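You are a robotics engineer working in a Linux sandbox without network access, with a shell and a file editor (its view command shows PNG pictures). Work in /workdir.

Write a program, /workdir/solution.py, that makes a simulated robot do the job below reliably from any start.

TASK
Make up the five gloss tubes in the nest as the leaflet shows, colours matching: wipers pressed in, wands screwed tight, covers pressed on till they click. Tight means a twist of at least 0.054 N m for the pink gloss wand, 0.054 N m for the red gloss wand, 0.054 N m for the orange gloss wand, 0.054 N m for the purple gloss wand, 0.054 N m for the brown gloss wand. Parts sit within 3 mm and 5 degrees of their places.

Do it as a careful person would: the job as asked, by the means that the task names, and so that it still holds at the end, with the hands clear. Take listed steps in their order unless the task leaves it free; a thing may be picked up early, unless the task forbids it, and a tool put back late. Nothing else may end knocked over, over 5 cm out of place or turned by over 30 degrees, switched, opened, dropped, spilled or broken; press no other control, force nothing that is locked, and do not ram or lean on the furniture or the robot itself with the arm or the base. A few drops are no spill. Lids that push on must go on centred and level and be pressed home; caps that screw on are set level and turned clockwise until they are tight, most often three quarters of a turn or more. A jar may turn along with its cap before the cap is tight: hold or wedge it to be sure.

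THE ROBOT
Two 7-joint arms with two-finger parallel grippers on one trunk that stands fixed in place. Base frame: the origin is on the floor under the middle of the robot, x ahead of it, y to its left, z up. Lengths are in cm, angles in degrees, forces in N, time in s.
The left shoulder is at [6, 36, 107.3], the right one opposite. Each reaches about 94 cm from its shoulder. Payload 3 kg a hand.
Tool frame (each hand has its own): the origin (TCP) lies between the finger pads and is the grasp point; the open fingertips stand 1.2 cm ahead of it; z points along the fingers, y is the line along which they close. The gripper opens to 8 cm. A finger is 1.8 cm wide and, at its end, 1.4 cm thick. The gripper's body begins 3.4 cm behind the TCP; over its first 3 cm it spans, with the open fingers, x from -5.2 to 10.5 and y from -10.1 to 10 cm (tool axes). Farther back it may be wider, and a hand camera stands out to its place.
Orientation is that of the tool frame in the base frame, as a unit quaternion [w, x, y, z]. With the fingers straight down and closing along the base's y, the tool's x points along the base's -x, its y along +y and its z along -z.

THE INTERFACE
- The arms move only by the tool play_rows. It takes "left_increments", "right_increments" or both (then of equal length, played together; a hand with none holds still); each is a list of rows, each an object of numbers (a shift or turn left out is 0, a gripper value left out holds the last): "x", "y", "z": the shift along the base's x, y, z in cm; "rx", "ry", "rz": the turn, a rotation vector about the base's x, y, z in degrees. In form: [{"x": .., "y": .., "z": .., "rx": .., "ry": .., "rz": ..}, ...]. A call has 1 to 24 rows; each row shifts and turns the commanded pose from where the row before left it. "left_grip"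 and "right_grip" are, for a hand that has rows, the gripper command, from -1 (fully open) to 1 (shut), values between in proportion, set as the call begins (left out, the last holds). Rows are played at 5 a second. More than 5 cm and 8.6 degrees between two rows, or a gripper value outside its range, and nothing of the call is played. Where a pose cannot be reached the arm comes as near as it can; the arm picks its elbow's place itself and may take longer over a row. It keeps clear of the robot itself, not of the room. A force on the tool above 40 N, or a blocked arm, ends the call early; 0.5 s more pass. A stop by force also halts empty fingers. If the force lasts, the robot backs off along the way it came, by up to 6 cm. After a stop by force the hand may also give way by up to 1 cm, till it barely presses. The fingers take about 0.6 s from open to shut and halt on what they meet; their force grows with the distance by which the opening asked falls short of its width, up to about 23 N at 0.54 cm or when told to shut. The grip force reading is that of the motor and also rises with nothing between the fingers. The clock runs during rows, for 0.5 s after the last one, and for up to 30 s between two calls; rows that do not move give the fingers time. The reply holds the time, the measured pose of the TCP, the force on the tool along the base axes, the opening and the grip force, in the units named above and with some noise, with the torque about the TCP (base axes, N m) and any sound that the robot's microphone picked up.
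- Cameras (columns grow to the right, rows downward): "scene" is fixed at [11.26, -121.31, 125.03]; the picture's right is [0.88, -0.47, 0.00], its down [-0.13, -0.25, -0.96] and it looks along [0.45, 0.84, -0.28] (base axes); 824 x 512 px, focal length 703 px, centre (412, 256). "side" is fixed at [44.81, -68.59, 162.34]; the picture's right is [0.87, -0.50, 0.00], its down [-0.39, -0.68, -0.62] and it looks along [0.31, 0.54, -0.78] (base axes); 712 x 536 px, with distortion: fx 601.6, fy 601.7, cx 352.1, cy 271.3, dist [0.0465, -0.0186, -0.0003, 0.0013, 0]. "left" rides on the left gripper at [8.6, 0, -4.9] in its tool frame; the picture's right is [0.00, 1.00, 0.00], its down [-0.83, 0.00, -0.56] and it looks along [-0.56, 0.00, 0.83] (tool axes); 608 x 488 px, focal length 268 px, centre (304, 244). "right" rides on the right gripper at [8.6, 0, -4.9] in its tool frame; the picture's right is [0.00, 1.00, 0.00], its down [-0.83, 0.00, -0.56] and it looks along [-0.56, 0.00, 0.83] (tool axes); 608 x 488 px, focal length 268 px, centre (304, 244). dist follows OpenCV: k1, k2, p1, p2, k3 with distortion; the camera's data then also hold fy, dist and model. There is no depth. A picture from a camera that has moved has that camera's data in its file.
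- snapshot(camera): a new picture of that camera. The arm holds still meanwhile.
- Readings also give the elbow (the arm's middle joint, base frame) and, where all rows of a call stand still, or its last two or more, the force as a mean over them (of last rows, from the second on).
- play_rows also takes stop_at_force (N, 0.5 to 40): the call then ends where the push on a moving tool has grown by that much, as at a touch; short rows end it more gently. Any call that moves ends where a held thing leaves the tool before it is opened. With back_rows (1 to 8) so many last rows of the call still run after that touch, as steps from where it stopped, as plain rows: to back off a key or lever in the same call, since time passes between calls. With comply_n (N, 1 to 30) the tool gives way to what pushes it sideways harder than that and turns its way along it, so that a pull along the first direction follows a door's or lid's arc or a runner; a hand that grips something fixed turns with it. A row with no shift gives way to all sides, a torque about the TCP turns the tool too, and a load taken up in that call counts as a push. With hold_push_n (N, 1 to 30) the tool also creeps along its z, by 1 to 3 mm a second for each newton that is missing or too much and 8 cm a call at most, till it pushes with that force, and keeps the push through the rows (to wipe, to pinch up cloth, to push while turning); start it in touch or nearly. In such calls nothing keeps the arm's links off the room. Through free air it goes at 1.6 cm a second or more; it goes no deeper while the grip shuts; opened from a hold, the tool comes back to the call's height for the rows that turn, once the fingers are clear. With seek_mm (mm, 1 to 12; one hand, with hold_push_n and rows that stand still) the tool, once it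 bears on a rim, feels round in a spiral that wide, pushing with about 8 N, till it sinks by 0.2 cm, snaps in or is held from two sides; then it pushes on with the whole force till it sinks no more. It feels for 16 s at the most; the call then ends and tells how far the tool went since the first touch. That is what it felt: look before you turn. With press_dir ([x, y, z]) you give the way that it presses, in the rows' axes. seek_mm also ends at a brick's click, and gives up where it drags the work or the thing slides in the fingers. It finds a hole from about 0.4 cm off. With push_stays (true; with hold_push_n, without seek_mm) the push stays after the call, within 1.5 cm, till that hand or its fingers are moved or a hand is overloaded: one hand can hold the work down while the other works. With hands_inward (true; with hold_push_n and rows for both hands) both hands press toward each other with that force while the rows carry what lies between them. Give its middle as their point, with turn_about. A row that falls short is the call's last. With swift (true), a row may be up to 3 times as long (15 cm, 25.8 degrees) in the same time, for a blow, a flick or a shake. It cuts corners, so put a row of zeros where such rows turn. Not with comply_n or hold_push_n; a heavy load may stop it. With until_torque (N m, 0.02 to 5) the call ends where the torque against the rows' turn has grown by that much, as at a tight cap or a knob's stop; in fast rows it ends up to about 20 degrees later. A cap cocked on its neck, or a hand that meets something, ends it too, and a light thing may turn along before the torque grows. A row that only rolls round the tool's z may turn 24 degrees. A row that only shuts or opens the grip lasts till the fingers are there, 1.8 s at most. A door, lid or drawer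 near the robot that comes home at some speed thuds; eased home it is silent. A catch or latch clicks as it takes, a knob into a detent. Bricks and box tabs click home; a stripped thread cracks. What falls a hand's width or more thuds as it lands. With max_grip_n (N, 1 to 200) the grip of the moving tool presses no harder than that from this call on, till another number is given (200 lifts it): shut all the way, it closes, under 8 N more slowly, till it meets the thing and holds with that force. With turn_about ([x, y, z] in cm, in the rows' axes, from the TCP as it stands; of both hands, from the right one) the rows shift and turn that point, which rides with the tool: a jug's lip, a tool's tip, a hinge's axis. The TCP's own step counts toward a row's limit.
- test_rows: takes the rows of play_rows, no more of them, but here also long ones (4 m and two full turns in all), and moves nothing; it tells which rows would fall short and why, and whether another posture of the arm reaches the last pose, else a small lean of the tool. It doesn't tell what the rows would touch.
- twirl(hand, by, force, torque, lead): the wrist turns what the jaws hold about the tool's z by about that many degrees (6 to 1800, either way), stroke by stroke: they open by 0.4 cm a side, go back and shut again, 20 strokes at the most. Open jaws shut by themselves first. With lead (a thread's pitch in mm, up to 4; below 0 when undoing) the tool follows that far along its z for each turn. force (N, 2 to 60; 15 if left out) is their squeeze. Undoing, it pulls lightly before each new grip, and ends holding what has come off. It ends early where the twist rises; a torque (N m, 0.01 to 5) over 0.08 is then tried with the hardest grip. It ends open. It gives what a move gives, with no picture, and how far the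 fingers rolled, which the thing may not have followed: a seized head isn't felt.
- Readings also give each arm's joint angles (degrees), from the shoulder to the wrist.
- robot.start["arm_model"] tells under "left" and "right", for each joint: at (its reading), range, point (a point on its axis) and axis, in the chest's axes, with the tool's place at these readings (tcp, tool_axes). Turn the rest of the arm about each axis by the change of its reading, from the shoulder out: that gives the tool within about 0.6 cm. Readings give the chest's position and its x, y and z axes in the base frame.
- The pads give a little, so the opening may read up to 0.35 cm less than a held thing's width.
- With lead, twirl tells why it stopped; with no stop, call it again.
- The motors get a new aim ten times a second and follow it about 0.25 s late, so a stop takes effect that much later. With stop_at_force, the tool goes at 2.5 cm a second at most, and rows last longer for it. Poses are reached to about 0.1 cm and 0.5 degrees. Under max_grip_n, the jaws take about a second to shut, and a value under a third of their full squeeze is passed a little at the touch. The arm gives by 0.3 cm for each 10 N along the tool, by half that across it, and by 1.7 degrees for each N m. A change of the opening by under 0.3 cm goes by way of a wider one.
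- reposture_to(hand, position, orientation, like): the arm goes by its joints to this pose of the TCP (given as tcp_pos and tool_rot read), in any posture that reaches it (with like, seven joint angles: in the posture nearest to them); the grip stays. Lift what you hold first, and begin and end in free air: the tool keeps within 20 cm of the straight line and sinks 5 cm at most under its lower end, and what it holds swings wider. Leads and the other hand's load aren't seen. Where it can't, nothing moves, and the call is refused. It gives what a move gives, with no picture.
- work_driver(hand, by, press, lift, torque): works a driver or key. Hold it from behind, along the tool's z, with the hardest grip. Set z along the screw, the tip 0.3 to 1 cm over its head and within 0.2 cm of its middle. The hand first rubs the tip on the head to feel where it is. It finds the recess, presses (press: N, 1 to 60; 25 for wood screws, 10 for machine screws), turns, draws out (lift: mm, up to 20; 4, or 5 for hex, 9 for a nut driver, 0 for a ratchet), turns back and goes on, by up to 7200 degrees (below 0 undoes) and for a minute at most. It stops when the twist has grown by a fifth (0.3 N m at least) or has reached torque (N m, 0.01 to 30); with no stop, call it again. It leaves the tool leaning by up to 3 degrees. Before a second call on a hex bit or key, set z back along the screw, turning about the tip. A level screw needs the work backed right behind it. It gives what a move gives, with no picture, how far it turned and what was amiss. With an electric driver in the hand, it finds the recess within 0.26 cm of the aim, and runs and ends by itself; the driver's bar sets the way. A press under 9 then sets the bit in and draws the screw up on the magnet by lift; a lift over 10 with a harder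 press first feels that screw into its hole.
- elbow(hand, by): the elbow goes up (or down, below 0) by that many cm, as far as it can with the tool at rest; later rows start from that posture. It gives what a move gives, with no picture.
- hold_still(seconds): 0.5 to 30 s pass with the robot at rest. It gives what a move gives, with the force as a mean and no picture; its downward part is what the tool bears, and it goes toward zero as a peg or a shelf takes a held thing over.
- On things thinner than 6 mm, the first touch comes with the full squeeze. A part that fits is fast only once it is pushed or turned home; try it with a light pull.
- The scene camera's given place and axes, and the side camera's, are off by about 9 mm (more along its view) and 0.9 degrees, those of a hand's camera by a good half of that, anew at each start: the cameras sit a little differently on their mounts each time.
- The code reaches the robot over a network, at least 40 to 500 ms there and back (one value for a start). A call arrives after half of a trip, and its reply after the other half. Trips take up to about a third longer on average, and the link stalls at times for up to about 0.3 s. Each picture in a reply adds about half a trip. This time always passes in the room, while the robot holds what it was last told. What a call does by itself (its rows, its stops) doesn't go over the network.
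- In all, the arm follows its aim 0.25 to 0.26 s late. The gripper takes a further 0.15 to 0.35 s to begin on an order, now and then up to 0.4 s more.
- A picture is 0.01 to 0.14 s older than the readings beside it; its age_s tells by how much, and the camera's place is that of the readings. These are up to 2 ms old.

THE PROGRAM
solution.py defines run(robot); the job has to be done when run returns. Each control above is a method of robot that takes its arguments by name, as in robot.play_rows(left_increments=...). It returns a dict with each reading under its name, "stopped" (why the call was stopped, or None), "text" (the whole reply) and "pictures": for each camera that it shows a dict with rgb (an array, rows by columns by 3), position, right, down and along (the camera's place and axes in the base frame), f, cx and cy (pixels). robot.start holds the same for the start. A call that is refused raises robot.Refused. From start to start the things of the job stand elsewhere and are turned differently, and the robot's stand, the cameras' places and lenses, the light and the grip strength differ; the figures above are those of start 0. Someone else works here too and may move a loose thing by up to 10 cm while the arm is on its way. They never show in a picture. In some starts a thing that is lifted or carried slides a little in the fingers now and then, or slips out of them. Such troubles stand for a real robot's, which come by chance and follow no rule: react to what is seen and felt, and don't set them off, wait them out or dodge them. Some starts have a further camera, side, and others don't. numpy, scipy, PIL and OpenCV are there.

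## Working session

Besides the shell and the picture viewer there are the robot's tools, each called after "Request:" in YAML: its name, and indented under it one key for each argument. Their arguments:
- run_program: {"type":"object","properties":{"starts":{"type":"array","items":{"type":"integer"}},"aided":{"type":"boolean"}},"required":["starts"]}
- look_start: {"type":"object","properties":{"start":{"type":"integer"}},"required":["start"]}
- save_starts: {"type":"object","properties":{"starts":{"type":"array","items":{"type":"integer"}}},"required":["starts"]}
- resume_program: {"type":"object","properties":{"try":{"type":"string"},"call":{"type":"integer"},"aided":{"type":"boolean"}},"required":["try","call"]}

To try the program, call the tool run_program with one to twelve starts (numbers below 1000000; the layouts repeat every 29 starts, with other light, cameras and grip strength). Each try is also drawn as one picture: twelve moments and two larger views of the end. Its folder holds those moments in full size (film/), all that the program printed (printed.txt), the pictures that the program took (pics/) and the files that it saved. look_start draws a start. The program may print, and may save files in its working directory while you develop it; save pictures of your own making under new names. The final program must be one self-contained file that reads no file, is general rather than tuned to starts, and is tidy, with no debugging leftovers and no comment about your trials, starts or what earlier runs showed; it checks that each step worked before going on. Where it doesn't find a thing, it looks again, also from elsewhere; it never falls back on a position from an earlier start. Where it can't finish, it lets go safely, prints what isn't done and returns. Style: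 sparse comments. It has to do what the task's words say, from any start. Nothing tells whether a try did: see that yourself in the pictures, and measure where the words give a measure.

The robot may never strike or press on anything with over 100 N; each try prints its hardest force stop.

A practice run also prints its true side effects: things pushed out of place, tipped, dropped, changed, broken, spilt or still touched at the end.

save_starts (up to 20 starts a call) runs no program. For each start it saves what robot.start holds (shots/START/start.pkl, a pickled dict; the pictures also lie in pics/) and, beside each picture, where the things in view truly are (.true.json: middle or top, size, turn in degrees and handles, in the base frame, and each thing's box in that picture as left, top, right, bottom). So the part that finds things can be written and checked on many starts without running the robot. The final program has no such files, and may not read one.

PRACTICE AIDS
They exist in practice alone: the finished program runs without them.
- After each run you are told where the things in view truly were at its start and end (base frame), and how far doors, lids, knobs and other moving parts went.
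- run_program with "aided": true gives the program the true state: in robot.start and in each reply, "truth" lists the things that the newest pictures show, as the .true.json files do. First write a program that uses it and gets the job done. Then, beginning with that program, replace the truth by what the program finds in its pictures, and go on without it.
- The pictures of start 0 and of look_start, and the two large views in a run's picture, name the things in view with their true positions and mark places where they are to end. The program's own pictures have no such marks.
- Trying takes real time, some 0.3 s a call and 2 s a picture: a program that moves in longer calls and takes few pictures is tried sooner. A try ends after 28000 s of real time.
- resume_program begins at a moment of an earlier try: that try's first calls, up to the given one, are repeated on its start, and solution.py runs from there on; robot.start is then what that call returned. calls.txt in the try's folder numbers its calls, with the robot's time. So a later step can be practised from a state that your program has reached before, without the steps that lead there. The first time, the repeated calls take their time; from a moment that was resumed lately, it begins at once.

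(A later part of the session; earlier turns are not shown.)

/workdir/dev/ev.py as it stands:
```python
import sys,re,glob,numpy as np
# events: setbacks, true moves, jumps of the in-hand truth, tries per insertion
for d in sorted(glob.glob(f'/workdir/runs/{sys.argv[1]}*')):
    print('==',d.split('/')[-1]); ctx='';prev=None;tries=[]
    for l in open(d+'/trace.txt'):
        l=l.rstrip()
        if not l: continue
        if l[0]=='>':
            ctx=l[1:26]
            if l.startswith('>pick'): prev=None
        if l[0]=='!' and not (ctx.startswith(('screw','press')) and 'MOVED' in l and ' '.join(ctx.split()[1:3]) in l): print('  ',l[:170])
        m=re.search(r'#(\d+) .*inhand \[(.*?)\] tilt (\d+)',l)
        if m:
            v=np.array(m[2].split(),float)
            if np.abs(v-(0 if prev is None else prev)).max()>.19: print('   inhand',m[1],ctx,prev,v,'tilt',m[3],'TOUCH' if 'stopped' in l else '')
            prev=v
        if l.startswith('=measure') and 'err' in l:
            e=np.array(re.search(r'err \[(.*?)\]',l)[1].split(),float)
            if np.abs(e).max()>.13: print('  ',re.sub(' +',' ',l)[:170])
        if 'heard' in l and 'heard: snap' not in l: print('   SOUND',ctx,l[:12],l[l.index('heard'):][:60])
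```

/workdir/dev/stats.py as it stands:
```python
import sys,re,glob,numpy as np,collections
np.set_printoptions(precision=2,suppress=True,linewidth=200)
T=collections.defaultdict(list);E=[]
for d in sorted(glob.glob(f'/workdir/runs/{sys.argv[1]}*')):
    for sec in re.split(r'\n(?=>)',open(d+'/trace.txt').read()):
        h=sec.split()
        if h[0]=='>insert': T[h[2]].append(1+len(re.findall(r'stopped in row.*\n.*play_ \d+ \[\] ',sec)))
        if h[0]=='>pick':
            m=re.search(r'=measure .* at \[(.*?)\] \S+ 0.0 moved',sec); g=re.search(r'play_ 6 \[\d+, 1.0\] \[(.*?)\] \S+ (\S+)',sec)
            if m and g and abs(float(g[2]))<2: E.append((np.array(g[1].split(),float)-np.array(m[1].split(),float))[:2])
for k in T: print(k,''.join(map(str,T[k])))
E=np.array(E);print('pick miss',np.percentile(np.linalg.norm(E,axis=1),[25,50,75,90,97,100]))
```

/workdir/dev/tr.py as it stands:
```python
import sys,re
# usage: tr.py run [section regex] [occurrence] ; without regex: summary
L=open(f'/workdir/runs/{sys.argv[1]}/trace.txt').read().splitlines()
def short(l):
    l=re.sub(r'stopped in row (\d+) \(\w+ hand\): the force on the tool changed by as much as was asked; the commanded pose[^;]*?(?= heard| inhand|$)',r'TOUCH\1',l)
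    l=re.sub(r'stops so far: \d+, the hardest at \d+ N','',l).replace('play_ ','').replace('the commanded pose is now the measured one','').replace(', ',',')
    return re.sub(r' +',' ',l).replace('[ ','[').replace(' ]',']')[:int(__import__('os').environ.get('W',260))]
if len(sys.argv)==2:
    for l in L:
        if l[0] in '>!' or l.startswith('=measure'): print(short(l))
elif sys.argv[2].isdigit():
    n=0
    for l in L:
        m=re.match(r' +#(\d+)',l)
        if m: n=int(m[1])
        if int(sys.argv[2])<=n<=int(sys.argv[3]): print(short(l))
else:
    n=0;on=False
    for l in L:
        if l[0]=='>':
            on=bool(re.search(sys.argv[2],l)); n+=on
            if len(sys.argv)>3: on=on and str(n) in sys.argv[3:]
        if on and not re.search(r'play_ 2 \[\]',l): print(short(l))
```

Request:
run_program:
  starts: [58,59,63,67,72,76,78,80,81,82,86,69]
  aided: true

```text
start 58: the program ran to its end; ended at 1659 s after 848 calls; force stops 0; side effects: none; picture: runs/017_start58/film.png
truly, at the start (base frame, cm): pink gloss tube middle [64.0, 2.5, 79.6], turned 45.0 degrees; red gloss tube middle [58.9, 27.1, 78.7], turned 8.0 degrees; orange gloss tube middle [52.2, -19.1, 78.7], turned -18.0 degrees; purple gloss tube middle [55.9, -3.7, 79.6], turned -119.0 degrees; brown gloss tube middle [58.2, -12.0, 79.6], turned 124.0 degrees; wiper middle [60.5, 18.5, 77.7], turned 90.0 degrees; pink gloss wand middle [75.5, -32.5, 80.2], turned 90.0 degrees; pink cover middle [90.1, -42.2, 76.1], turned -86.0 degrees; wiper middle [65.5, 18.5, 77.7], turned 90.0 degrees; red gloss wand middle [60.5, -32.5, 80.2], turned 90.0 degrees; red cover middle [83.2, -10.9, 77.6], turned -103.0 degrees; wiper middle [70.5, 18.5, 77.7], turned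 90.0 degrees; orange gloss wand middle [80.5, -32.5, 80.2], turned 90.0 degrees; orange cover middle [65.4, -36.3, 77.6], turned -59.0 degrees; wiper middle [75.5, 18.5, 77.7], turned 90.0 degrees; purple gloss wand middle [65.5, -32.5, 80.2], turned 90.0 degrees
truly, at the end (base frame, cm): pink gloss tube middle [72.5, -1.0, 80.4], turned -1.0 degrees; red gloss tube middle [72.5, -6.0, 80.4], turned 0.0 degrees; orange gloss tube middle [72.5, -11.0, 80.4], turned 0.0 degrees; purple gloss tube middle [72.5, -16.0, 80.4], turned -90.0 degrees; brown gloss tube middle [72.5, -21.0, 80.4], turned 90.0 degrees; wiper middle [72.5, -21.0, 83.7], turned 60.0 degrees; pink gloss wand middle [72.5, -1.0, 81.2], turned 119.0 degrees; pink cover middle [72.5, -1.0, 84.6], turned -150.0 degrees; wiper middle [72.5, -16.0, 83.7], turned 106.0 degrees; red gloss wand middle [72.5, -6.0, 81.2], turned 120.0 degrees; red cover middle [72.5, -6.0, 84.6], turned -178.0 degrees; wiper middle [72.5, -11.0, 83.7], turned 142.0 degrees; orange gloss wand middle [72.5, -11.0, 81.2], turned 104.0 degrees; orange cover middle [72.5, -11.0, 84.6], turned -89.0 degrees; wiper middle [72.5, -6.0, 83.7], turned 99.0 degrees; purple gloss wand middle [72.5, -16.0, 81.2], turned 105.0 degrees
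fast 44444 cpu 53

start 59: the program ran to its end; ended at 1767 s after 871 calls; force stops 0; side effects: none; picture: runs/017_start59/film.png
truly, at the start (base frame, cm): pink gloss tube middle [74.3, -10.6, 79.6], turned -67.0 degrees; red gloss tube middle [74.9, 15.3, 79.6], turned 99.0 degrees; orange gloss tube middle [46.8, 2.2, 79.6], turned -141.0 degrees; purple gloss tube middle [56.4, 19.6, 79.6], turned -74.0 degrees; brown gloss tube middle [50.4, 10.4, 79.6], turned 18.0 degrees; wiper middle [50.5, 23.5, 77.7], turned 90.0 degrees; pink gloss wand middle [65.5, -27.5, 80.2], turned 90.0 degrees; pink cover middle [52.3, -36.9, 77.6], turned -38.0 degrees; wiper middle [55.5, 23.5, 77.7], turned 90.0 degrees; red gloss wand middle [50.5, -27.5, 80.2], turned 90.0 degrees; red cover middle [55.0, -44.0, 76.7], turned 53.0 degrees; wiper middle [60.5, 23.5, 77.7], turned 90.0 degrees; orange gloss wand middle [70.5, -27.5, 80.2], turned 90.0 degrees; orange cover middle [63.1, -46.7, 76.7], turned 19.0 degrees; wiper middle [65.5, 23.5, 77.7], turned 90.0 degrees; purple gloss wand middle [55.5, -27.5, 80.2], turned 90.0 degrees
truly, at the end (base frame, cm): pink gloss tube middle [62.5, 4.0, 80.4], turned -1.0 degrees; red gloss tube middle [62.5, -1.0, 80.4], turned 0.0 degrees; orange gloss tube middle [62.5, -6.0, 80.4], turned 180.0 degrees; purple gloss tube middle [62.5, -11.0, 80.4], turned -91.0 degrees; brown gloss tube middle [62.5, -16.0, 80.4], turned 0.0 degrees; pink gloss wand middle [62.5, 4.0, 81.2], turned 107.0 degrees; pink cover middle [62.5, 4.0, 84.6], turned -23.0 degrees; red gloss wand middle [62.5, -1.0, 81.2], turned 105.0 degrees; red cover middle [62.5, -1.0, 84.6], turned 54.0 degrees; orange gloss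 wand middle [62.5, -6.0, 81.2], turned 120.0 degrees; orange cover middle [62.5, -6.0, 84.6], turned 63.0 degrees; purple gloss wand middle [62.5, -11.0, 81.2], turned 119.0 degrees; purple cover middle [62.5, -11.0, 84.6], turned -26.0 degrees; brown gloss wand middle [62.5, -16.0, 81.2], turned 105.0 degrees; brown cover middle [62.5, -16.0, 84.6], turned -75.0 degrees
purple cover: the fingers did not close on it
fast 44444 cpu 53

start 63: the program ran to its end; ended at 1463 s after 804 calls; force stops 0; side effects: none; picture: runs/017_start63/film.png
truly, at the start (base frame, cm): pink gloss tube middle [45.8, -14.0, 79.6], turned -109.0 degrees; red gloss tube middle [33.0, -4.3, 78.7], turned -86.0 degrees; orange gloss tube middle [35.0, -27.8, 79.6], turned 32.0 degrees; purple gloss tube middle [36.1, -18.9, 79.6], turned 31.0 degrees; brown gloss tube middle [40.7, 8.7, 79.6], turned -94.0 degrees; wiper middle [40.5, 13.5, 77.7], turned 90.0 degrees; pink gloss wand middle [55.5, -37.5, 80.2], turned 90.0 degrees; pink cover middle [44.8, -27.1, 77.6], turned -160.0 degrees; wiper middle [45.5, 13.5, 77.7], turned 90.0 degrees; red gloss wand middle [40.5, -37.5, 80.2], turned 90.0 degrees; red cover middle [60.4, -23.2, 77.6], turned -171.0 degrees; wiper middle [50.5, 13.5, 77.7], turned 90.0 degrees; orange gloss wand middle [60.5, -37.5, 80.2], turned 90.0 degrees; orange cover middle [56.9, -50.6, 77.6], turned -152.0 degrees; wiper middle [55.5, 13.5, 77.7], turned 90.0 degrees; purple gloss wand middle [45.5, -37.5, 80.2], turned 90.0 degrees
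truly, at the end (base frame, cm): pink gloss tube middle [52.5, -6.0, 80.4], turned 179.0 degrees; red gloss tube middle [52.5, -11.0, 80.4], turned -90.0 degrees; orange gloss tube middle [52.5, -16.0, 80.4], turned -1.0 degrees; purple gloss tube middle [52.5, -21.0, 80.4], turned 90.0 degrees; brown gloss tube middle [52.5, -26.0, 80.4], turned -90.0 degrees; wiper middle [52.5, -6.0, 83.7], turned 73.0 degrees; pink gloss wand middle [52.5, -6.0, 81.2], turned 119.0 degrees; pink cover middle [52.5, -6.0, 84.6], turned -145.0 degrees; wiper middle [52.5, -11.0, 83.7], turned 74.0 degrees; red gloss wand middle [52.5, -11.0, 81.2], turned 119.0 degrees; red cover middle [52.5, -11.0, 84.6], turned 98.0 degrees; wiper middle [52.5, -21.0, 83.7], turned 62.0 degrees; orange gloss wand middle [52.5, -16.0, 81.2], turned 118.0 degrees; orange cover middle [52.5, -16.0, 84.6], turned -121.0 degrees; wiper middle [52.5, -26.0, 83.7], turned 60.0 degrees; purple gloss wand middle [52.5, -21.0, 81.2], turned 105.0 degrees
fast 44444 cpu 51

start 67: the program ran to its end; ended at 1510 s after 862 calls; force stops 0; side effects: none; picture: runs/017_start67/film.png
truly, at the start (base frame, cm): pink gloss tube middle [65.4, 27.5, 79.6], turned 177.0 degrees; red gloss tube middle [59.8, 4.9, 79.6], turned 65.0 degrees; orange gloss tube middle [31.8, 30.5, 78.7], turned -3.0 degrees; purple gloss tube middle [43.9, 20.3, 79.6], turned -3.0 degrees; brown gloss tube middle [59.1, 10.3, 79.6], turned -152.0 degrees; wiper middle [40.5, 33.5, 77.7], turned 90.0 degrees; pink gloss wand middle [55.5, -17.5, 80.2], turned 90.0 degrees; pink cover middle [31.1, -27.1, 76.7], turned -180.0 degrees; wiper middle [45.5, 33.5, 77.7], turned 90.0 degrees; red gloss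 wand middle [40.5, -17.5, 80.2], turned 90.0 degrees; red cover middle [65.1, -35.6, 76.7], turned -79.0 degrees; wiper middle [50.5, 33.5, 77.7], turned 90.0 degrees; orange gloss wand middle [60.5, -17.5, 80.2], turned 90.0 degrees; orange cover middle [54.8, -22.3, 77.6], turned -70.0 degrees; wiper middle [55.5, 33.5, 77.7], turned 90.0 degrees; purple gloss wand middle [45.5, -17.5, 80.2], turned 90.0 degrees
truly, at the end (base frame, cm): pink gloss tube middle [52.5, 14.0, 80.4], turned 90.0 degrees; red gloss tube middle [52.5, 9.0, 80.4], turned 0.0 degrees; orange gloss tube middle [52.5, 4.0, 80.4], turned -1.0 degrees; purple gloss tube middle [52.5, -1.0, 80.4], turned -1.0 degrees; brown gloss tube middle [52.5, -5.9, 80.4], turned -180.0 degrees; wiper middle [52.5, 14.0, 83.7], turned 105.0 degrees; pink gloss wand middle [52.5, 14.0, 81.2], turned 105.0 degrees; pink cover middle [52.5, 14.0, 84.6], turned -90.0 degrees; wiper middle [52.5, 9.0, 83.7], turned 105.0 degrees; red gloss wand middle [52.5, 9.0, 81.2], turned 120.0 degrees; red cover middle [52.5, 9.0, 84.6], turned -35.0 degrees; wiper middle [52.5, -5.9, 83.7], turned 90.0 degrees; orange gloss wand middle [52.5, 4.0, 81.2], turned 133.0 degrees; orange cover middle [52.5, 4.0, 84.6], turned -70.0 degrees; wiper middle [52.5, -1.0, 83.7], turned 92.0 degrees; purple gloss wand middle [52.5, -1.0, 81.2], turned 119.0 degrees
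fast 44444 cpu 53

start 72: the program ran to its end; ended at 1663 s after 821 calls; force stops 0; side effects: none; picture: runs/017_start72/film.png
truly, at the start (base frame, cm): pink gloss tube middle [75.8, -8.0, 79.6], turned -21.0 degrees; red gloss tube middle [57.8, 4.4, 79.6], turned -21.0 degrees; orange gloss tube middle [53.6, 41.2, 76.0], turned -25.0 degrees; purple gloss tube middle [50.2, -5.2, 79.6], turned 128.0 degrees; brown gloss tube middle [52.0, 9.7, 79.6], turned 106.0 degrees; wiper middle [55.5, 28.5, 77.7], turned 90.0 degrees; pink gloss wand middle [70.5, -22.5, 80.2], turned 90.0 degrees; pink cover middle [46.6, -11.3, 76.7], turned 50.0 degrees; wiper middle [60.5, 28.5, 77.7], turned 90.0 degrees; red gloss wand middle [55.5, -22.5, 80.2], turned 90.0 degrees; red cover middle [51.4, -41.7, 76.7], turned -51.0 degrees; wiper middle [65.5, 28.5, 77.7], turned 90.0 degrees; orange gloss wand middle [75.5, -22.5, 80.2], turned 90.0 degrees; orange cover middle [80.9, -29.0, 77.6], turned 102.0 degrees; wiper middle [70.5, 28.5, 77.7], turned 90.0 degrees; purple gloss wand middle [60.5, -22.5, 80.2], turned 90.0 degrees
truly, at the end (base frame, cm): pink gloss tube middle [67.5, 9.0, 80.4], turned -90.0 degrees; red gloss tube middle [67.5, 4.0, 80.4], turned -91.0 degrees; orange gloss tube middle [67.5, -0.9, 80.4], turned -91.0 degrees; purple gloss tube middle [67.5, -6.0, 80.4], turned 179.0 degrees; brown gloss tube middle [67.5, -11.0, 80.4], turned 90.0 degrees; wiper middle [67.5, -11.0, 83.7], turned 101.0 degrees; pink gloss wand middle [67.5, 9.0, 81.2], turned 108.0 degrees; pink cover middle [67.5, 9.0, 84.6], turned -9.0 degrees; wiper middle [67.5, -6.0, 83.7], turned 112.0 degrees; red gloss wand middle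 [67.5, 4.0, 81.2], turned 104.0 degrees; red cover middle [67.5, 4.0, 84.6], turned -21.0 degrees; wiper middle [67.5, -0.9, 83.7], turned 105.0 degrees; orange gloss wand middle [67.5, -0.9, 81.2], turned 119.0 degrees; orange cover middle [67.5, -0.9, 84.6], turned 12.0 degrees; wiper middle [67.5, 4.0, 83.7], turned 107.0 degrees; purple gloss wand middle [67.5, -6.0, 81.2], turned 118.0 degrees
fast 44444 cpu 46

start 76: the program ran to its end; ended at 1617 s after 928 calls; force stops 0; side effects: none; picture: runs/017_start76/film.png
truly, at the start (base frame, cm): pink gloss tube middle [49.6, 26.1, 78.7], turned 67.0 degrees; red gloss tube middle [53.8, 5.7, 79.6], turned 124.0 degrees; orange gloss tube middle [74.5, 0.5, 78.1], turned 90.0 degrees; purple gloss tube middle [41.8, 13.0, 79.6], turned 50.0 degrees; brown gloss tube middle [38.0, 17.0, 78.7], turned 164.0 degrees; wiper middle [45.5, 18.5, 77.7], turned 90.0 degrees; pink gloss wand middle [60.5, -32.5, 80.2], turned 90.0 degrees; pink cover middle [65.2, -45.5, 77.6], turned 82.0 degrees; wiper middle [50.5, 18.5, 77.7], turned 90.0 degrees; red gloss wand middle [45.5, -32.5, 80.2], turned 90.0 degrees; red cover middle [43.4, -52.3, 76.7], turned -87.0 degrees; wiper middle [55.5, 18.5, 77.7], turned 90.0 degrees; orange gloss wand middle [65.5, -32.5, 80.2], turned 90.0 degrees; orange cover middle [45.3, -47.7, 76.1], turned -180.0 degrees; wiper middle [60.5, 18.5, 77.7], turned 90.0 degrees; purple gloss wand middle [50.5, -32.5, 80.2], turned 90.0 degrees
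truly, at the end (base frame, cm): pink gloss tube middle [57.5, -1.0, 80.4], turned -2.0 degrees; red gloss tube middle [57.5, -6.0, 80.4], turned 89.0 degrees; orange gloss tube middle [57.5, -11.0, 80.4], turned 89.0 degrees; purple gloss tube middle [57.5, -16.0, 80.4], turned -1.0 degrees; brown gloss tube middle [57.5, -21.0, 80.4], turned 89.0 degrees; wiper middle [57.5, -11.0, 83.7], turned 74.0 degrees; pink gloss wand middle [57.5, -1.0, 81.2], turned 118.0 degrees; pink cover middle [57.5, -1.0, 84.6], turned 114.0 degrees; wiper middle [57.5, -16.0, 83.7], turned 60.0 degrees; red gloss wand middle [57.5, -6.0, 81.2], turned 119.0 degrees; red cover middle [57.5, -6.0, 84.6], turned -27.0 degrees; wiper middle [57.5, -21.0, 83.7], turned 58.0 degrees; orange gloss wand middle [57.5, -11.0, 81.2], turned 119.0 degrees; orange cover middle [57.5, -11.0, 84.6], turned -165.0 degrees; wiper middle [57.5, -6.0, 83.7], turned 91.0 degrees; purple gloss wand middle [57.5, -16.0, 81.2], turned 104.0 degrees
fast 44444 cpu 64

start 78: the program ran to its end; ended at 1848 s after 1023 calls; force stops 0; side effects: none; picture: runs/017_start78/film.png
truly, at the start (base frame, cm): pink gloss tube middle [84.5, -11.3, 78.1], turned -93.0 degrees; red gloss tube middle [58.6, -8.4, 79.6], turned -108.0 degrees; orange gloss tube middle [61.2, 20.4, 78.7], turned -154.0 degrees; purple gloss tube middle [53.9, 21.0, 78.7], turned 165.0 degrees; brown gloss tube middle [48.1, -16.1, 78.7], turned -59.0 degrees; wiper middle [55.5, 13.5, 77.7], turned 90.0 degrees; pink gloss wand middle [70.5, -37.5, 80.2], turned 90.0 degrees; pink cover middle [54.4, -44.2, 77.6], turned 20.0 degrees; wiper middle [60.5, 13.5, 77.7], turned 90.0 degrees; red gloss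 wand middle [55.5, -37.5, 80.2], turned 90.0 degrees; red cover middle [53.8, -25.6, 77.6], turned 2.0 degrees; wiper middle [65.5, 13.5, 77.7], turned 90.0 degrees; orange gloss wand middle [75.5, -37.5, 80.2], turned 90.0 degrees; orange cover middle [46.9, -24.3, 76.7], turned -167.0 degrees; wiper middle [70.5, 13.5, 77.7], turned 90.0 degrees; purple gloss wand middle [60.5, -37.5, 80.2], turned 90.0 degrees
truly, at the end (base frame, cm): pink gloss tube middle [67.5, -5.9, 80.4], turned 180.0 degrees; red gloss tube middle [67.5, -11.0, 80.4], turned -91.0 degrees; orange gloss tube middle [67.5, -16.0, 80.4], turned 179.0 degrees; purple gloss tube middle [67.5, -21.0, 80.4], turned 90.0 degrees; brown gloss tube middle [67.5, -26.0, 80.4], turned 0.0 degrees; wiper middle [67.5, -26.0, 83.7], turned 63.0 degrees; pink gloss wand middle [67.5, -5.9, 81.2], turned 120.0 degrees; pink cover middle [67.5, -5.9, 84.6], turned 34.0 degrees; wiper middle [67.5, -21.0, 83.7], turned 63.0 degrees; red gloss wand middle [67.5, -11.0, 81.2], turned 104.0 degrees; red cover middle [67.5, -11.0, 84.6], turned 4.0 degrees; wiper middle [67.5, -16.0, 83.7], turned 59.0 degrees; orange gloss wand middle [67.5, -16.0, 81.2], turned 104.0 degrees; orange cover middle [67.5, -16.0, 84.6], turned -107.0 degrees; wiper middle [67.5, -11.0, 83.7], turned 101.0 degrees; purple gloss wand middle [67.5, -21.0, 81.2], turned 105.0 degrees
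brown cover: it is no longer where it was
fast 44444 cpu 63

start 80: the program ran to its end; ended at 1459 s after 815 calls; force stops 0; side effects: none; picture: runs/017_start80/film.png
truly, at the start (base frame, cm): pink gloss tube middle [62.6, 32.5, 79.6], turned -78.0 degrees; red gloss tube middle [52.4, 7.4, 79.6], turned 91.0 degrees; orange gloss tube middle [44.8, -9.4, 79.6], turned 8.0 degrees; purple gloss tube middle [49.3, 15.8, 79.6], turned -50.0 degrees; brown gloss tube middle [75.2, 8.2, 79.6], turned 25.0 degrees; wiper middle [50.5, 28.5, 77.7], turned 90.0 degrees; pink gloss wand middle [65.5, -22.5, 80.2], turned 90.0 degrees; pink cover middle [55.7, -17.7, 77.6], turned -38.0 degrees; wiper middle [55.5, 28.5, 77.7], turned 90.0 degrees; red gloss wand middle [50.5, -22.5, 80.2], turned 90.0 degrees; red cover middle [42.6, -32.7, 76.7], turned 73.0 degrees; wiper middle [60.5, 28.5, 77.7], turned 90.0 degrees; orange gloss wand middle [70.5, -22.5, 80.2], turned 90.0 degrees; orange cover middle [46.3, -4.6, 77.6], turned -164.0 degrees; wiper middle [65.5, 28.5, 77.7], turned 90.0 degrees; purple gloss wand middle [55.5, -22.5, 80.2], turned 90.0 degrees
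truly, at the end (base frame, cm): pink gloss tube middle [62.6, 9.0, 80.4], turned -90.0 degrees; red gloss tube middle [62.6, 4.0, 80.4], turned 89.0 degrees; orange gloss tube middle [62.6, -1.0, 80.4], turned 0.0 degrees; purple gloss tube middle [62.5, -6.0, 80.4], turned -92.0 degrees; brown gloss tube middle [62.6, -11.0, 80.4], turned -90.0 degrees; wiper middle [62.6, -11.0, 83.7], turned 101.0 degrees; pink gloss wand middle [62.6, 9.0, 81.2], turned 120.0 degrees; pink cover middle [62.6, 9.0, 84.6], turned -24.0 degrees; wiper middle [62.5, -6.0, 83.7], turned 106.0 degrees; red gloss wand middle [62.6, 4.0, 81.2], turned 104.0 degrees; red cover middle [62.6, 4.0, 84.6], turned 149.0 degrees; wiper middle [62.6, -1.0, 83.7], turned 107.0 degrees; orange gloss wand middle [62.6, -1.0, 81.2], turned 120.0 degrees; orange cover middle [62.6, -1.0, 84.6], turned -150.0 degrees; purple gloss wand middle [62.5, -6.0, 81.2], turned 118.0 degrees; purple cover middle [62.5, -6.0, 84.6], turned 28.0 degrees
fast 44444 cpu 51

start 81: the program ran to its end; ended at 1818 s after 863 calls; force stops 0; side effects: none; picture: runs/017_start81/film.png
truly, at the start (base frame, cm): pink gloss tube middle [79.6, 9.9, 79.6], turned -159.0 degrees; red gloss tube middle [49.7, 26.9, 79.6], turned -94.0 degrees; orange gloss tube middle [56.3, 2.6, 79.6], turned 149.0 degrees; purple gloss tube middle [58.1, 8.3, 79.6], turned 143.0 degrees; brown gloss tube middle [82.7, 21.2, 78.7], turned -177.0 degrees; wiper middle [55.5, 28.5, 77.7], turned 90.0 degrees; pink gloss wand middle [70.5, -22.5, 80.2], turned 90.0 degrees; pink cover middle [78.5, -11.3, 77.6], turned -80.0 degrees; wiper middle [60.5, 28.5, 77.7], turned 90.0 degrees; red gloss wand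 middle [55.5, -22.5, 80.2], turned 90.0 degrees; red cover middle [74.4, -6.4, 77.6], turned -9.0 degrees; wiper middle [65.5, 28.5, 77.7], turned 90.0 degrees; orange gloss wand middle [75.5, -22.5, 80.2], turned 90.0 degrees; orange cover middle [59.1, -28.5, 77.6], turned -170.0 degrees; wiper middle [70.5, 28.5, 77.7], turned 90.0 degrees; purple gloss wand middle [60.5, -22.5, 80.2], turned 90.0 degrees
truly, at the end (base frame, cm): pink gloss tube middle [67.5, 9.1, 80.4], turned 90.0 degrees; red gloss tube middle [67.5, 4.0, 80.4], turned -92.0 degrees; orange gloss tube middle [67.5, -1.0, 80.4], turned 180.0 degrees; purple gloss tube middle [67.5, -6.0, 80.4], turned 179.0 degrees; brown gloss tube middle [67.5, -11.0, 80.4], turned 89.0 degrees; wiper middle [67.5, -11.0, 83.7], turned 103.0 degrees; pink gloss wand middle [67.5, 9.1, 81.2], turned 105.0 degrees; pink cover middle [67.5, 9.1, 84.6], turned -33.0 degrees; wiper middle [67.5, -6.0, 83.7], turned 109.0 degrees; red gloss wand middle [67.5, 4.0, 81.2], turned 104.0 degrees; red cover middle [67.5, 4.0, 84.6], turned -114.0 degrees; wiper middle [67.5, -1.0, 83.7], turned 107.0 degrees; orange gloss wand middle [67.5, -1.0, 81.2], turned 120.0 degrees; orange cover middle [67.5, -1.0, 84.6], turned 175.0 degrees; wiper middle [67.5, 4.0, 83.7], turned 105.0 degrees; purple gloss wand middle [67.5, -6.0, 81.2], turned 119.0 degrees
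fast 44444 cpu 48

start 82: the program ran to its end; ended at 1883 s after 1015 calls; force stops 0; side effects: gloss cover orange is still touched; picture: runs/017_start82/film.png
truly, at the start (base frame, cm): pink gloss tube middle [42.8, -11.6, 78.7], turned 119.0 degrees; red gloss tube middle [62.1, 32.6, 78.7], turned -91.0 degrees; orange gloss tube middle [54.2, -6.5, 79.6], turned 99.0 degrees; purple gloss tube middle [43.1, 22.6, 78.7], turned 66.0 degrees; brown gloss tube middle [71.3, 5.2, 79.6], turned -11.0 degrees; wiper middle [50.5, 23.5, 77.7], turned 90.0 degrees; pink gloss wand middle [65.5, -27.5, 80.2], turned 90.0 degrees; pink cover middle [69.3, -16.3, 77.6], turned -137.0 degrees; wiper middle [55.5, 23.5, 77.7], turned 90.0 degrees; red gloss wand middle [50.5, -27.5, 80.2], turned 90.0 degrees; red cover middle [60.0, -38.8, 77.6], turned 6.0 degrees; wiper middle [60.5, 23.5, 77.7], turned 90.0 degrees; orange gloss wand middle [70.5, -27.5, 80.2], turned 90.0 degrees; orange cover middle [43.5, -42.3, 76.1], turned -42.0 degrees; wiper middle [65.5, 23.5, 77.7], turned 90.0 degrees; purple gloss wand middle [55.5, -27.5, 80.2], turned 90.0 degrees
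truly, at the end (base frame, cm): pink gloss tube middle [62.5, 4.0, 80.4], turned 90.0 degrees; red gloss tube middle [62.5, -1.0, 80.4], turned -90.0 degrees; orange gloss tube middle [62.5, -6.0, 80.4], turned 88.0 degrees; purple gloss tube middle [62.5, -11.0, 80.4], turned 90.0 degrees; brown gloss tube middle [62.5, -16.0, 80.4], turned -1.0 degrees; wiper middle [62.5, -16.0, 83.7], turned 56.0 degrees; pink gloss wand middle [62.5, 4.0, 81.2], turned 105.0 degrees; pink cover middle [62.5, 4.0, 84.6], turned 163.0 degrees; wiper middle [62.5, -11.0, 83.7], turned 84.0 degrees; red gloss wand middle [62.5, -1.0, 81.2], turned 105.0 degrees; red cover middle [62.5, -1.0, 84.6], turned 6.0 degrees; wiper middle [62.5, -6.0, 83.7], turned 109.0 degrees; orange gloss wand middle [62.5, -6.0, 81.2], turned 118.0 degrees; orange cover middle [62.3, -6.0, 89.2], turned 164.0 degrees; wiper middle [62.5, -1.0, 83.7], turned 104.0 degrees; purple gloss wand middle [62.5, -11.0, 81.2], turned 120.0 degrees
orange cover: the orange wand is not to be seen in its place
purple cover: the fingers did not close on it
orange cover: the orange wand is not to be seen in its place
orange cover: the orange wand is not to be seen in its place
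 "solution.py", line 1305, in g
    r = f(self, *a, **k)
  File "solution.py", line 1219, in recover
    raise Setback("a part could not be put back")
<run_path>.Setback: a part could not be put back

fast 44344 cpu 61

start 86: the program ran to its end; ended at 1557 s after 967 calls; force stops 0; side effects: none; picture: runs/017_start86/film.png
truly, at the start (base frame, cm): pink gloss tube middle [52.1, 20.1, 79.6], turned -177.0 degrees; red gloss tube middle [65.3, 7.2, 79.6], turned -151.0 degrees; orange gloss tube middle [56.7, 27.0, 79.6], turned 152.0 degrees; purple gloss tube middle [48.6, 28.6, 79.6], turned 160.0 degrees; brown gloss tube middle [35.7, -7.6, 79.6], turned 12.0 degrees; wiper middle [40.5, 23.5, 77.7], turned 90.0 degrees; pink gloss wand middle [55.5, -27.5, 80.2], turned 90.0 degrees; pink cover middle [32.8, -30.8, 76.1], turned -90.0 degrees; wiper middle [45.5, 23.5, 77.7], turned 90.0 degrees; red gloss wand middle [40.5, -27.5, 80.2], turned 90.0 degrees; red cover middle [46.2, -5.7, 77.6], turned -46.0 degrees; wiper middle [50.5, 23.5, 77.7], turned 90.0 degrees; orange gloss wand middle [60.5, -27.5, 80.2], turned 90.0 degrees; orange cover middle [34.5, -43.7, 76.7], turned 177.0 degrees; wiper middle [55.5, 23.5, 77.7], turned 90.0 degrees; purple gloss wand middle [45.5, -27.5, 80.2], turned 90.0 degrees
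truly, at the end (base frame, cm): pink gloss tube middle [52.5, 4.0, 80.4], turned 178.0 degrees; red gloss tube middle [52.5, -1.0, 80.4], turned -90.0 degrees; orange gloss tube middle [52.5, -6.0, 80.4], turned 178.0 degrees; purple gloss tube middle [52.5, -11.0, 80.4], turned 88.0 degrees; brown gloss tube middle [52.5, -16.0, 80.4], turned -1.0 degrees; wiper middle [52.5, -11.0, 83.7], turned 67.0 degrees; pink gloss wand middle [52.5, 4.0, 81.2], turned 118.0 degrees; pink cover middle [32.8, -30.8, 76.1], turned -90.0 degrees; wiper middle [52.5, -16.0, 83.7], turned 75.0 degrees; red gloss wand middle [52.5, -1.0, 81.2], turned 105.0 degrees; red cover middle [52.5, -1.0, 84.6], turned 29.0 degrees; wiper middle [52.5, -6.0, 83.7], turned 86.0 degrees; orange gloss wand middle [52.5, -6.0, 81.2], turned 118.0 degrees; orange cover middle [34.5, -43.7, 76.7], turned 177.0 degrees; wiper middle [52.5, -1.0, 83.7], turned 90.0 degrees; purple gloss wand middle [52.5, -11.0, 81.2], turned 133.0 degrees
pink cover: the left arm has no way there
orange cover: the right arm has no way there
pink cover: the left arm has no way there
orange cover: the right arm has no way there
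pink cover: the left arm has no way there
orange cover: the right arm has no way there
pink cover: the left arm has no way there
orange cover: the right arm has no way there
fast 34344 cpu 54

start 69: the program ran to its end; ended at 1729 s after 828 calls; force stops 0; side effects: none; picture: runs/017_start69/film.png
truly, at the start (base frame, cm): pink gloss tube middle [51.9, 2.5, 78.7], turned -112.0 degrees; red gloss tube middle [73.3, 33.0, 79.6], turned -84.0 degrees; orange gloss tube middle [80.2, 17.4, 79.6], turned -105.0 degrees; purple gloss tube middle [62.1, 1.7, 79.6], turned -4.0 degrees; brown gloss tube middle [55.3, 23.7, 79.6], turned 138.0 degrees; wiper middle [60.5, 28.5, 77.7], turned 90.0 degrees; pink gloss wand middle [75.5, -22.5, 80.2], turned 90.0 degrees; pink cover middle [51.3, -3.7, 76.7], turned 118.0 degrees; wiper middle [65.5, 28.5, 77.7], turned 90.0 degrees; red gloss wand middle [60.5, -22.5, 80.2], turned 90.0 degrees; red cover middle [72.2, -32.5, 77.6], turned 68.0 degrees; wiper middle [70.5, 28.5, 77.7], turned 90.0 degrees; orange gloss wand middle [80.5, -22.5, 80.2], turned 90.0 degrees; orange cover middle [64.6, -13.0, 77.6], turned -19.0 degrees; wiper middle [75.5, 28.5, 77.7], turned 90.0 degrees; purple gloss wand middle [65.5, -22.5, 80.2], turned 90.0 degrees
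truly, at the end (base frame, cm): pink gloss tube middle [72.5, 9.0, 80.4], turned -90.0 degrees; red gloss tube middle [72.6, 4.0, 80.4], turned -91.0 degrees; orange gloss tube middle [72.6, -1.0, 80.4], turned 180.0 degrees; purple gloss tube middle [72.6, -6.0, 80.4], turned 0.0 degrees; brown gloss tube middle [72.5, -11.0, 80.4], turned 89.0 degrees; wiper middle [72.6, -6.0, 83.7], turned 106.0 degrees; pink gloss wand middle [72.5, 9.0, 81.2], turned 75.0 degrees; pink cover middle [72.5, 9.0, 84.6], turned 74.0 degrees; wiper middle [72.6, -1.0, 83.7], turned 109.0 degrees; red gloss wand middle [72.6, 4.0, 81.2], turned 105.0 degrees; red cover middle [72.6, 4.0, 84.6], turned 86.0 degrees; wiper middle [72.6, 4.0, 83.7], turned 104.0 degrees; orange gloss wand middle [72.6, -1.0, 81.2], turned 119.0 degrees; orange cover middle [72.6, -1.0, 84.6], turned -2.0 degrees; wiper middle [72.5, 9.0, 83.7], turned 119.0 degrees; purple gloss wand middle [72.6, -6.0, 81.2], turned 120.0 degrees
fast 44444 cpu 49
```

```bash
cd /workdir; python dev/ev.py 017 | cut -c1-170 | head -120; python dev/stats.py 017
```

```text
== 017_start58
== 017_start59
   !MOVED #683 purple cover [80.7, -39.5, 76.7] 0 -> [85.1, -36.8, 76.7] 0
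   !pick purple cover: the fingers did not close on it
   inhand 817 pick pink cover right cos None [0.07 0.02 0.22] tilt 0 
== 017_start63
== 017_start67
== 017_start69
== 017_start72
   inhand 459 pick purple wand right co None [-0.24 -0.03 -0.54] tilt 4 
== 017_start76
== 017_start78
   !pick brown cover: it is no longer where it was
== 017_start80
== 017_start81
== 017_start82
   !sight 2: the orange wand is not to be seen in its place
   !insert orange cover 2: the orange wand is not to be seen in its place
   !pick purple cover: the fingers did not close on it
   !sight 2: the orange wand is not to be seen in its place
   !insert orange cover 2: the orange wand is not to be seen in its place
   !sight 2: the orange wand is not to be seen in its place
   !insert orange cover 2: the orange wand is not to be seen in its place
   !put_down : the right arm has no way there
   !recover : a part could not be put back
   !work : a part could not be put back
== 017_start86
   !pick pink cover: the left arm has no way there
   !pick orange cover: the right arm has no way there
   !pick pink cover: the left arm has no way there
   !pick orange cover: the right arm has no way there
   !pick pink cover: the left arm has no way there
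   !pick orange cover: the right arm has no way there
   !pick pink cover: the left arm has no way there
   !pick orange cover: the right arm has no way there
tube 111111111112111111111213111111111111111111111111111111111111
wiper 121111211112111111111211112111111112111111111111111111111111
wand 111111111111111111111111112111111111111111111111111111111111
cover 1111111111111111011111111112112111111111111111111111111111111
pick miss [0.04 0.07 0.1  0.14 0.37 0.55]
```

```bash
cd /workdir && W=420 python dev/tr.py 017_start86 "pick (pink|orange) cover" 1 2 | awk '!s[substr($0,7,60)]++' | head -16; echo; W=200 python dev/tr.py 017_start82 | grep -A30 -m1 "cover" | grep -v "=press" | head -24; W=420 python dev/tr.py 017_start82 put_down | tail -32 | grep -m3 test; echo; W=170 python dev/tr.py 017_start72 456 476; echo;  W=200 python dev/tr.py 017_start78 | grep  "brown cover"
```

```text
>pick pink cover left cost 11.3 from [32.25 -30.83 76.83] 180 45 to [52.33 4.74 85.25] 285 -45
 #642 t1247.3 r 20 [] [38.05 -49.91 110.3] 19.8 0.0 F[-0.3,-0.6,1.0] T0.0 o0.0 
 #643 test left hand would fall short: row 23,24 (row 23: the arm would meet the other arm; short by 1.7 cm and 2.0 degrees; no clear posture reaches the last pose from here; it does with the tool turned by [-1
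 #646 test left hand would fall short: row 22 (row 22: the arm would meet the other arm; short by 3.3 cm and 7.0 degrees; no clear posture reaches the last pose from here; it does with the tool turned by [-11.0,
 #648 test left hand would fall short: row 22,23 (row 22: the arm would meet the other arm; short by 2.4 cm and 5.0 degrees; no clear posture reaches the last pose from here; it does with the tool turned by [-1
 #649 test left hand would fall short: row 17,18 (row 17: the arm would meet the other arm; short by 8.9 cm and 10.0 degrees; no clear posture reaches the last pose from here; it does with the tool turned by [-
 #652 test left hand would fall short: row 19,20,21,22,23 (row 19: the arm would meet the other arm; short by 0.7 cm and 1.0 degrees; no clear posture reaches the last pose from here; it does with the tool t
 #653 test left hand would fall short: row 20,21,22,23,24 (row 20: the arm would meet the other arm; short by 2.7 cm and 5.0 degrees; no clear posture reaches the last pose from here; it does with the tool t
 #656 t1254.5 l 24 [0.23750000000000004] [47.34 4.07 91.83] -100.0 0.1 F[0.6,-0.2,0.3] T0.02 o3.02 
 #657 t1259.8 l 23 [0.23750000000000004] [37.13 -30.87 87.65] -179.9 45.0 F[-0.7,-0.7,-0.5] T-0.01 o3.02 
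 #658 pic 110
 #659 test left hand would fall short: row 3,4 (row 3: the arm would meet the other arm; short by 1.9 cm and 0.0 degrees; no clear posture reaches the last pose from here; it does with the tool turned by [-7.0,
 #661 test left hand would fall short: row 4,5,6,7 (row 4: the arm would meet the other arm; short by 1.9 cm and 0.0 degrees; no clear posture reaches the last pose from here; it does with the tool turned by 
 #662 test left hand would fall short: row 21 (row 21: the arm would meet the robot's body; short by 2.5 cm and 3.0 degrees; no clear posture reaches the last pose from here; it does with the tool turned by [-7.
 #664 test left hand would fall short: row 22,23,24 (row 22: the arm would meet the other arm; short by 1.9 cm and 3.0 degrees; no clear posture reaches the last pose from here; it does with the tool turned by
 #666 test left hand would fall short: row 2,3,4 (row 2: the arm would meet the other arm; short by 0.9 cm and 0.0 degrees; no clear posture reaches the last pose from here; it does with the tool turned by [-2

>recover 
>pick brown tube left cost 0.8 from [71.25 5.16 80.79] 257 0 to [62.47 -16.04 81.58] 270 0
=measure brown tube True agree 0.89 at [71.28 5.17 75.88] 78.8 0.0 moved [0.03 0.01 -0.01] 1.6 err [-0.02 -0.03 -0.02]
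>insert brown tube 4 left cost 0.8 from [71.25 5.16 80.79] 257 0 to [62.47 -16.04 81.58] 270 0
>press brown tube 8 
>pick purple tube right cost 0.1 from [43.03 22.53 79.88] 65 0 to [62.47 -11.04 81.58] 90 0
=measure purple tube True agree 0.93 at [43.09 22.61 74.99] -23.3 0.0 moved [0.06 0.08 0.] 1.3 err [-0.01 0.01 -0.01]
>insert purple tube 3 right cost 0.1 from [43.03 22.53 79.88] 65 0 to [62.47 -11.04 81.58] 90 0
>press purple tube 8 
>pick orange tube left cost 0.0 from [54.16 -6.53 80.82] 280 0 to [62.47 -6.04 81.58] 270 0
=measure orange tube True agree 0.98 at [54.15 -6.54 75.91] 9.0 0.0 moved [-0.01 -0. -0.01] -1.3 err [-0.05 -0.04 0.01]
>insert orange tube 2 left cost 0.0 from [54.16 -6.53 80.82] 280 0 to [62.47 -6.04 81.58] 270 0
>press orange tube 8 
>pick red tube left cost 0.1 from [62.05 32.55 79.89] 270 0 to [62.46 -1.04 81.58] 270 0
=measure red tube True agree 0.94 at [62.08 32.54 74.99] 88.7 0.0 moved [0.03 -0.01 -0.] -1.2 err [-0.02 -0.06 -0.01]
>insert red tube 1 left cost 0.1 from [62.05 32.55 79.89] 270 0 to [62.46 -1.04 81.58] 270 0
>press red tube 8 
>pick pink tube right cost 0.1 from [42.78 -11.63 79.89] 120 0 to [62.46 3.96 81.58] 90 0
=measure pink tube True agree 0.92 at [42.79 -11.59 74.99] 28.8 0.0 moved [0.01 0.04 -0.01] -0.8 err [-0.01 0.01 -0.01]
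>insert pink tube 0 right cost 0.1 from [42.78 -11.63 79.89] 120 0 to [62.46 3.96 81.58] 90 0
>press pink tube 8 
>pick white wiper right cost 0.3 from [50.44 23.45 78.96] 90 0 to [62.47 -16.04 85.31] 60 0
=measure white wiper True agree 0.87 at [50.48 23.54 77.09] 0.0 0.0 moved [0.04 0.09 0.] 0.0 
>insert white wiper 4 right cost 0.3 from [50.44 23.45 78.96] 90 0 to [62.47 -16.04 85.31] 60 0

 #456 t823.1 r 4 [5] [60.42 -22.46 83.17] 45.0 -0.0 F[0.1,0.3,0.0] T-0.02 o2.7 
 #457 t825.4 r 6 [200,1.0] [60.43 -22.47 83.17] 45.0 -0.0 F[-1.3,0.4,-0.1] T-0.02 o1.78 
 #458 pic 89
 #459 t827.8 r 6 [] [60.5 -22.26 84.34] 45.0 -0.0 F[0.6,-0.3,1.0] T0.0 o1.74 inhand [-0.24 -0.03 -0.54] tilt 4
 #460 t830.2 r 8 [] [60.5 -22.34 92.92] 45.0 -0.0 F[-0.4,0.6,-0.4] T-0.03 o1.74 inhand [-0.18 0.03 -0.52] tilt 2
>insert purple wand 3 right cost 1.2 from [60.51 -22.47 83.27] 45 0 to [67.49 -5.98 84.86] 75 0
 #462 t833.4 r 11 [] [69.23 0.5 92.96] 74.9 0.1 F[0.3,1.0,-0.1] T-0.01 o1.74 inhand [-0.16 0. -0.56] tilt 3
 #463 pic 90
 #465 t836.1 r 6 [] [67.41 -6.33 93.08] 74.7 0.1 F[-0.5,0.0,-0.3] T-0.01 o1.74 inhand [-0.13 -0.01 -0.48] tilt 3
 #466 pic 91
=measure white wiper True agree 0.78 at [67.48 -5.92 83.07] 0.1 0.0 moved [-0.01 0.05 0.01] 0.0 
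=sight [-0. 0.03 0.]
 #467 t838.1 r 4 [3] [67.5 -6.09 91.81] 74.7 0.1 F[0.8,0.5,0.0] T-0.01 o1.74 inhand [-0.16 -0.03 -0.51] tilt 3
 #468 t839.6 r 4 [3] [67.55 -6.03 91.54] 74.7 0.1 F[0.3,0.1,0.7] T0.0 o1.74 TOUCH4 inhand [-0.14 0.03 -0.54] tilt 3
 #469 t841.0 r 3 [] [67.54 -6.02 91.76] 74.7 0.1 F[-0.9,0.1,-0.2] T0.01 o1.74 inhand [-0.15 0.02 -0.56] tilt 3
 #470 t842.2 r 2 [3] [67.54 -6.02 91.75] 74.7 0.1 F[-0.2,0.4,1.0] T0.04 o1.74 inhand [-0.15 0.02 -0.55] tilt 3
 #471 t843.8 r 4 [3] [67.47 -5.99 91.29] 75.2 0.0 F[0.2,-0.3,-0.4] T0.0 o1.74 inhand [-0.19 0.04 -0.49] tilt 2
 #472 t846.3 r 9 [3] [67.49 -5.95 90.52] 75.2 0.0 F[-0.2,-0.2,0.3] T0.01 o1.74 inhand [-0.21 -0.05 -0.52] tilt 2
 #473 t851.0 r 19 [3] [67.54 -5.94 85.34] 75.2 0.0 F[-0.5,0.2,0.6] T-0.01 o1.74 TOUCH19 inhand [-0.13 0.02 -0.54] tilt 1
 #474 t852.4 r 7 [4.199999999999999] [67.55 -5.93 85.34] 75.2 0.0 F[0.4,-0.1,1.3] T0.0 o1.74 TOUCH3 inhand [-0.05 0.06 -0.54] tilt 1
 #475 t854.8 r 6 [200,0.32499999999999996] [67.55 -5.93 85.34] 75.2 0.0 F[0.0,0.3,-0.1] T-0.03 o2.74 
 #476 t856.6 r 5 [] [67.61 -6. 88.62] 75.2 0.1 F[0.3,0.3,-0.5] T0.04 o2.74 
>screw purple wand 

>plan_stopover brown cover 4 
>pick brown cover right cost 8.0 from [83.07 -24.88 76.59] 359 -10 to [54.55 -8.05 77.49] 135 -11
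=measure brown cover False agree 0.22 at [81.48 -24.86 76.07] 359.2 91.4 moved [0. 0. 0.] 0.0 
!pick brown cover: it is no longer where it was
>plan_stopover brown cover 4 
>pick brown cover right cost 7.9 from [83.07 -23.74 76.62] 360 -10 to [54.57 -24.05 77.49] 135 -11
=measure brown cover True agree 0.88 at [81.46 -23.75 76.08] 359.3 89.8 moved [-0.02 -0.01 -0.02] -0.4 
>pick brown cover right cost 11.6 from [54.08 -23.56 77.67] 135 45 to [66.84 -26.32 85.23] 30 -45
=measure brown cover True agree 0.87 at [55.56 -25.15 76.9] 135.7 90.5 moved [-0.13 0.02 -0.04] 0.6 
>insert brown cover 4 right cost 11.6 from [54.08 -23.56 77.67] 135 45 to [66.84 -26.32 85.23] 30 -45
>press brown cover 8 Traceback (most recent call last):
  File "/workdir/dev/tr.py", line 10, in <module>
    if l[0] in '>!' or l.startswith('=measure'): print(short(l))
       ~^^^
IndexError: string index out of range
Exception ignored on flushing sys.stdout:
BrokenPipeError: [Errno 32] Broken pipe
Traceback (most recent call last):
  File "/workdir/dev/tr.py", line 20, in <module>
    if l[0]=='>':
       ~^^^
IndexError: string index out of range
```

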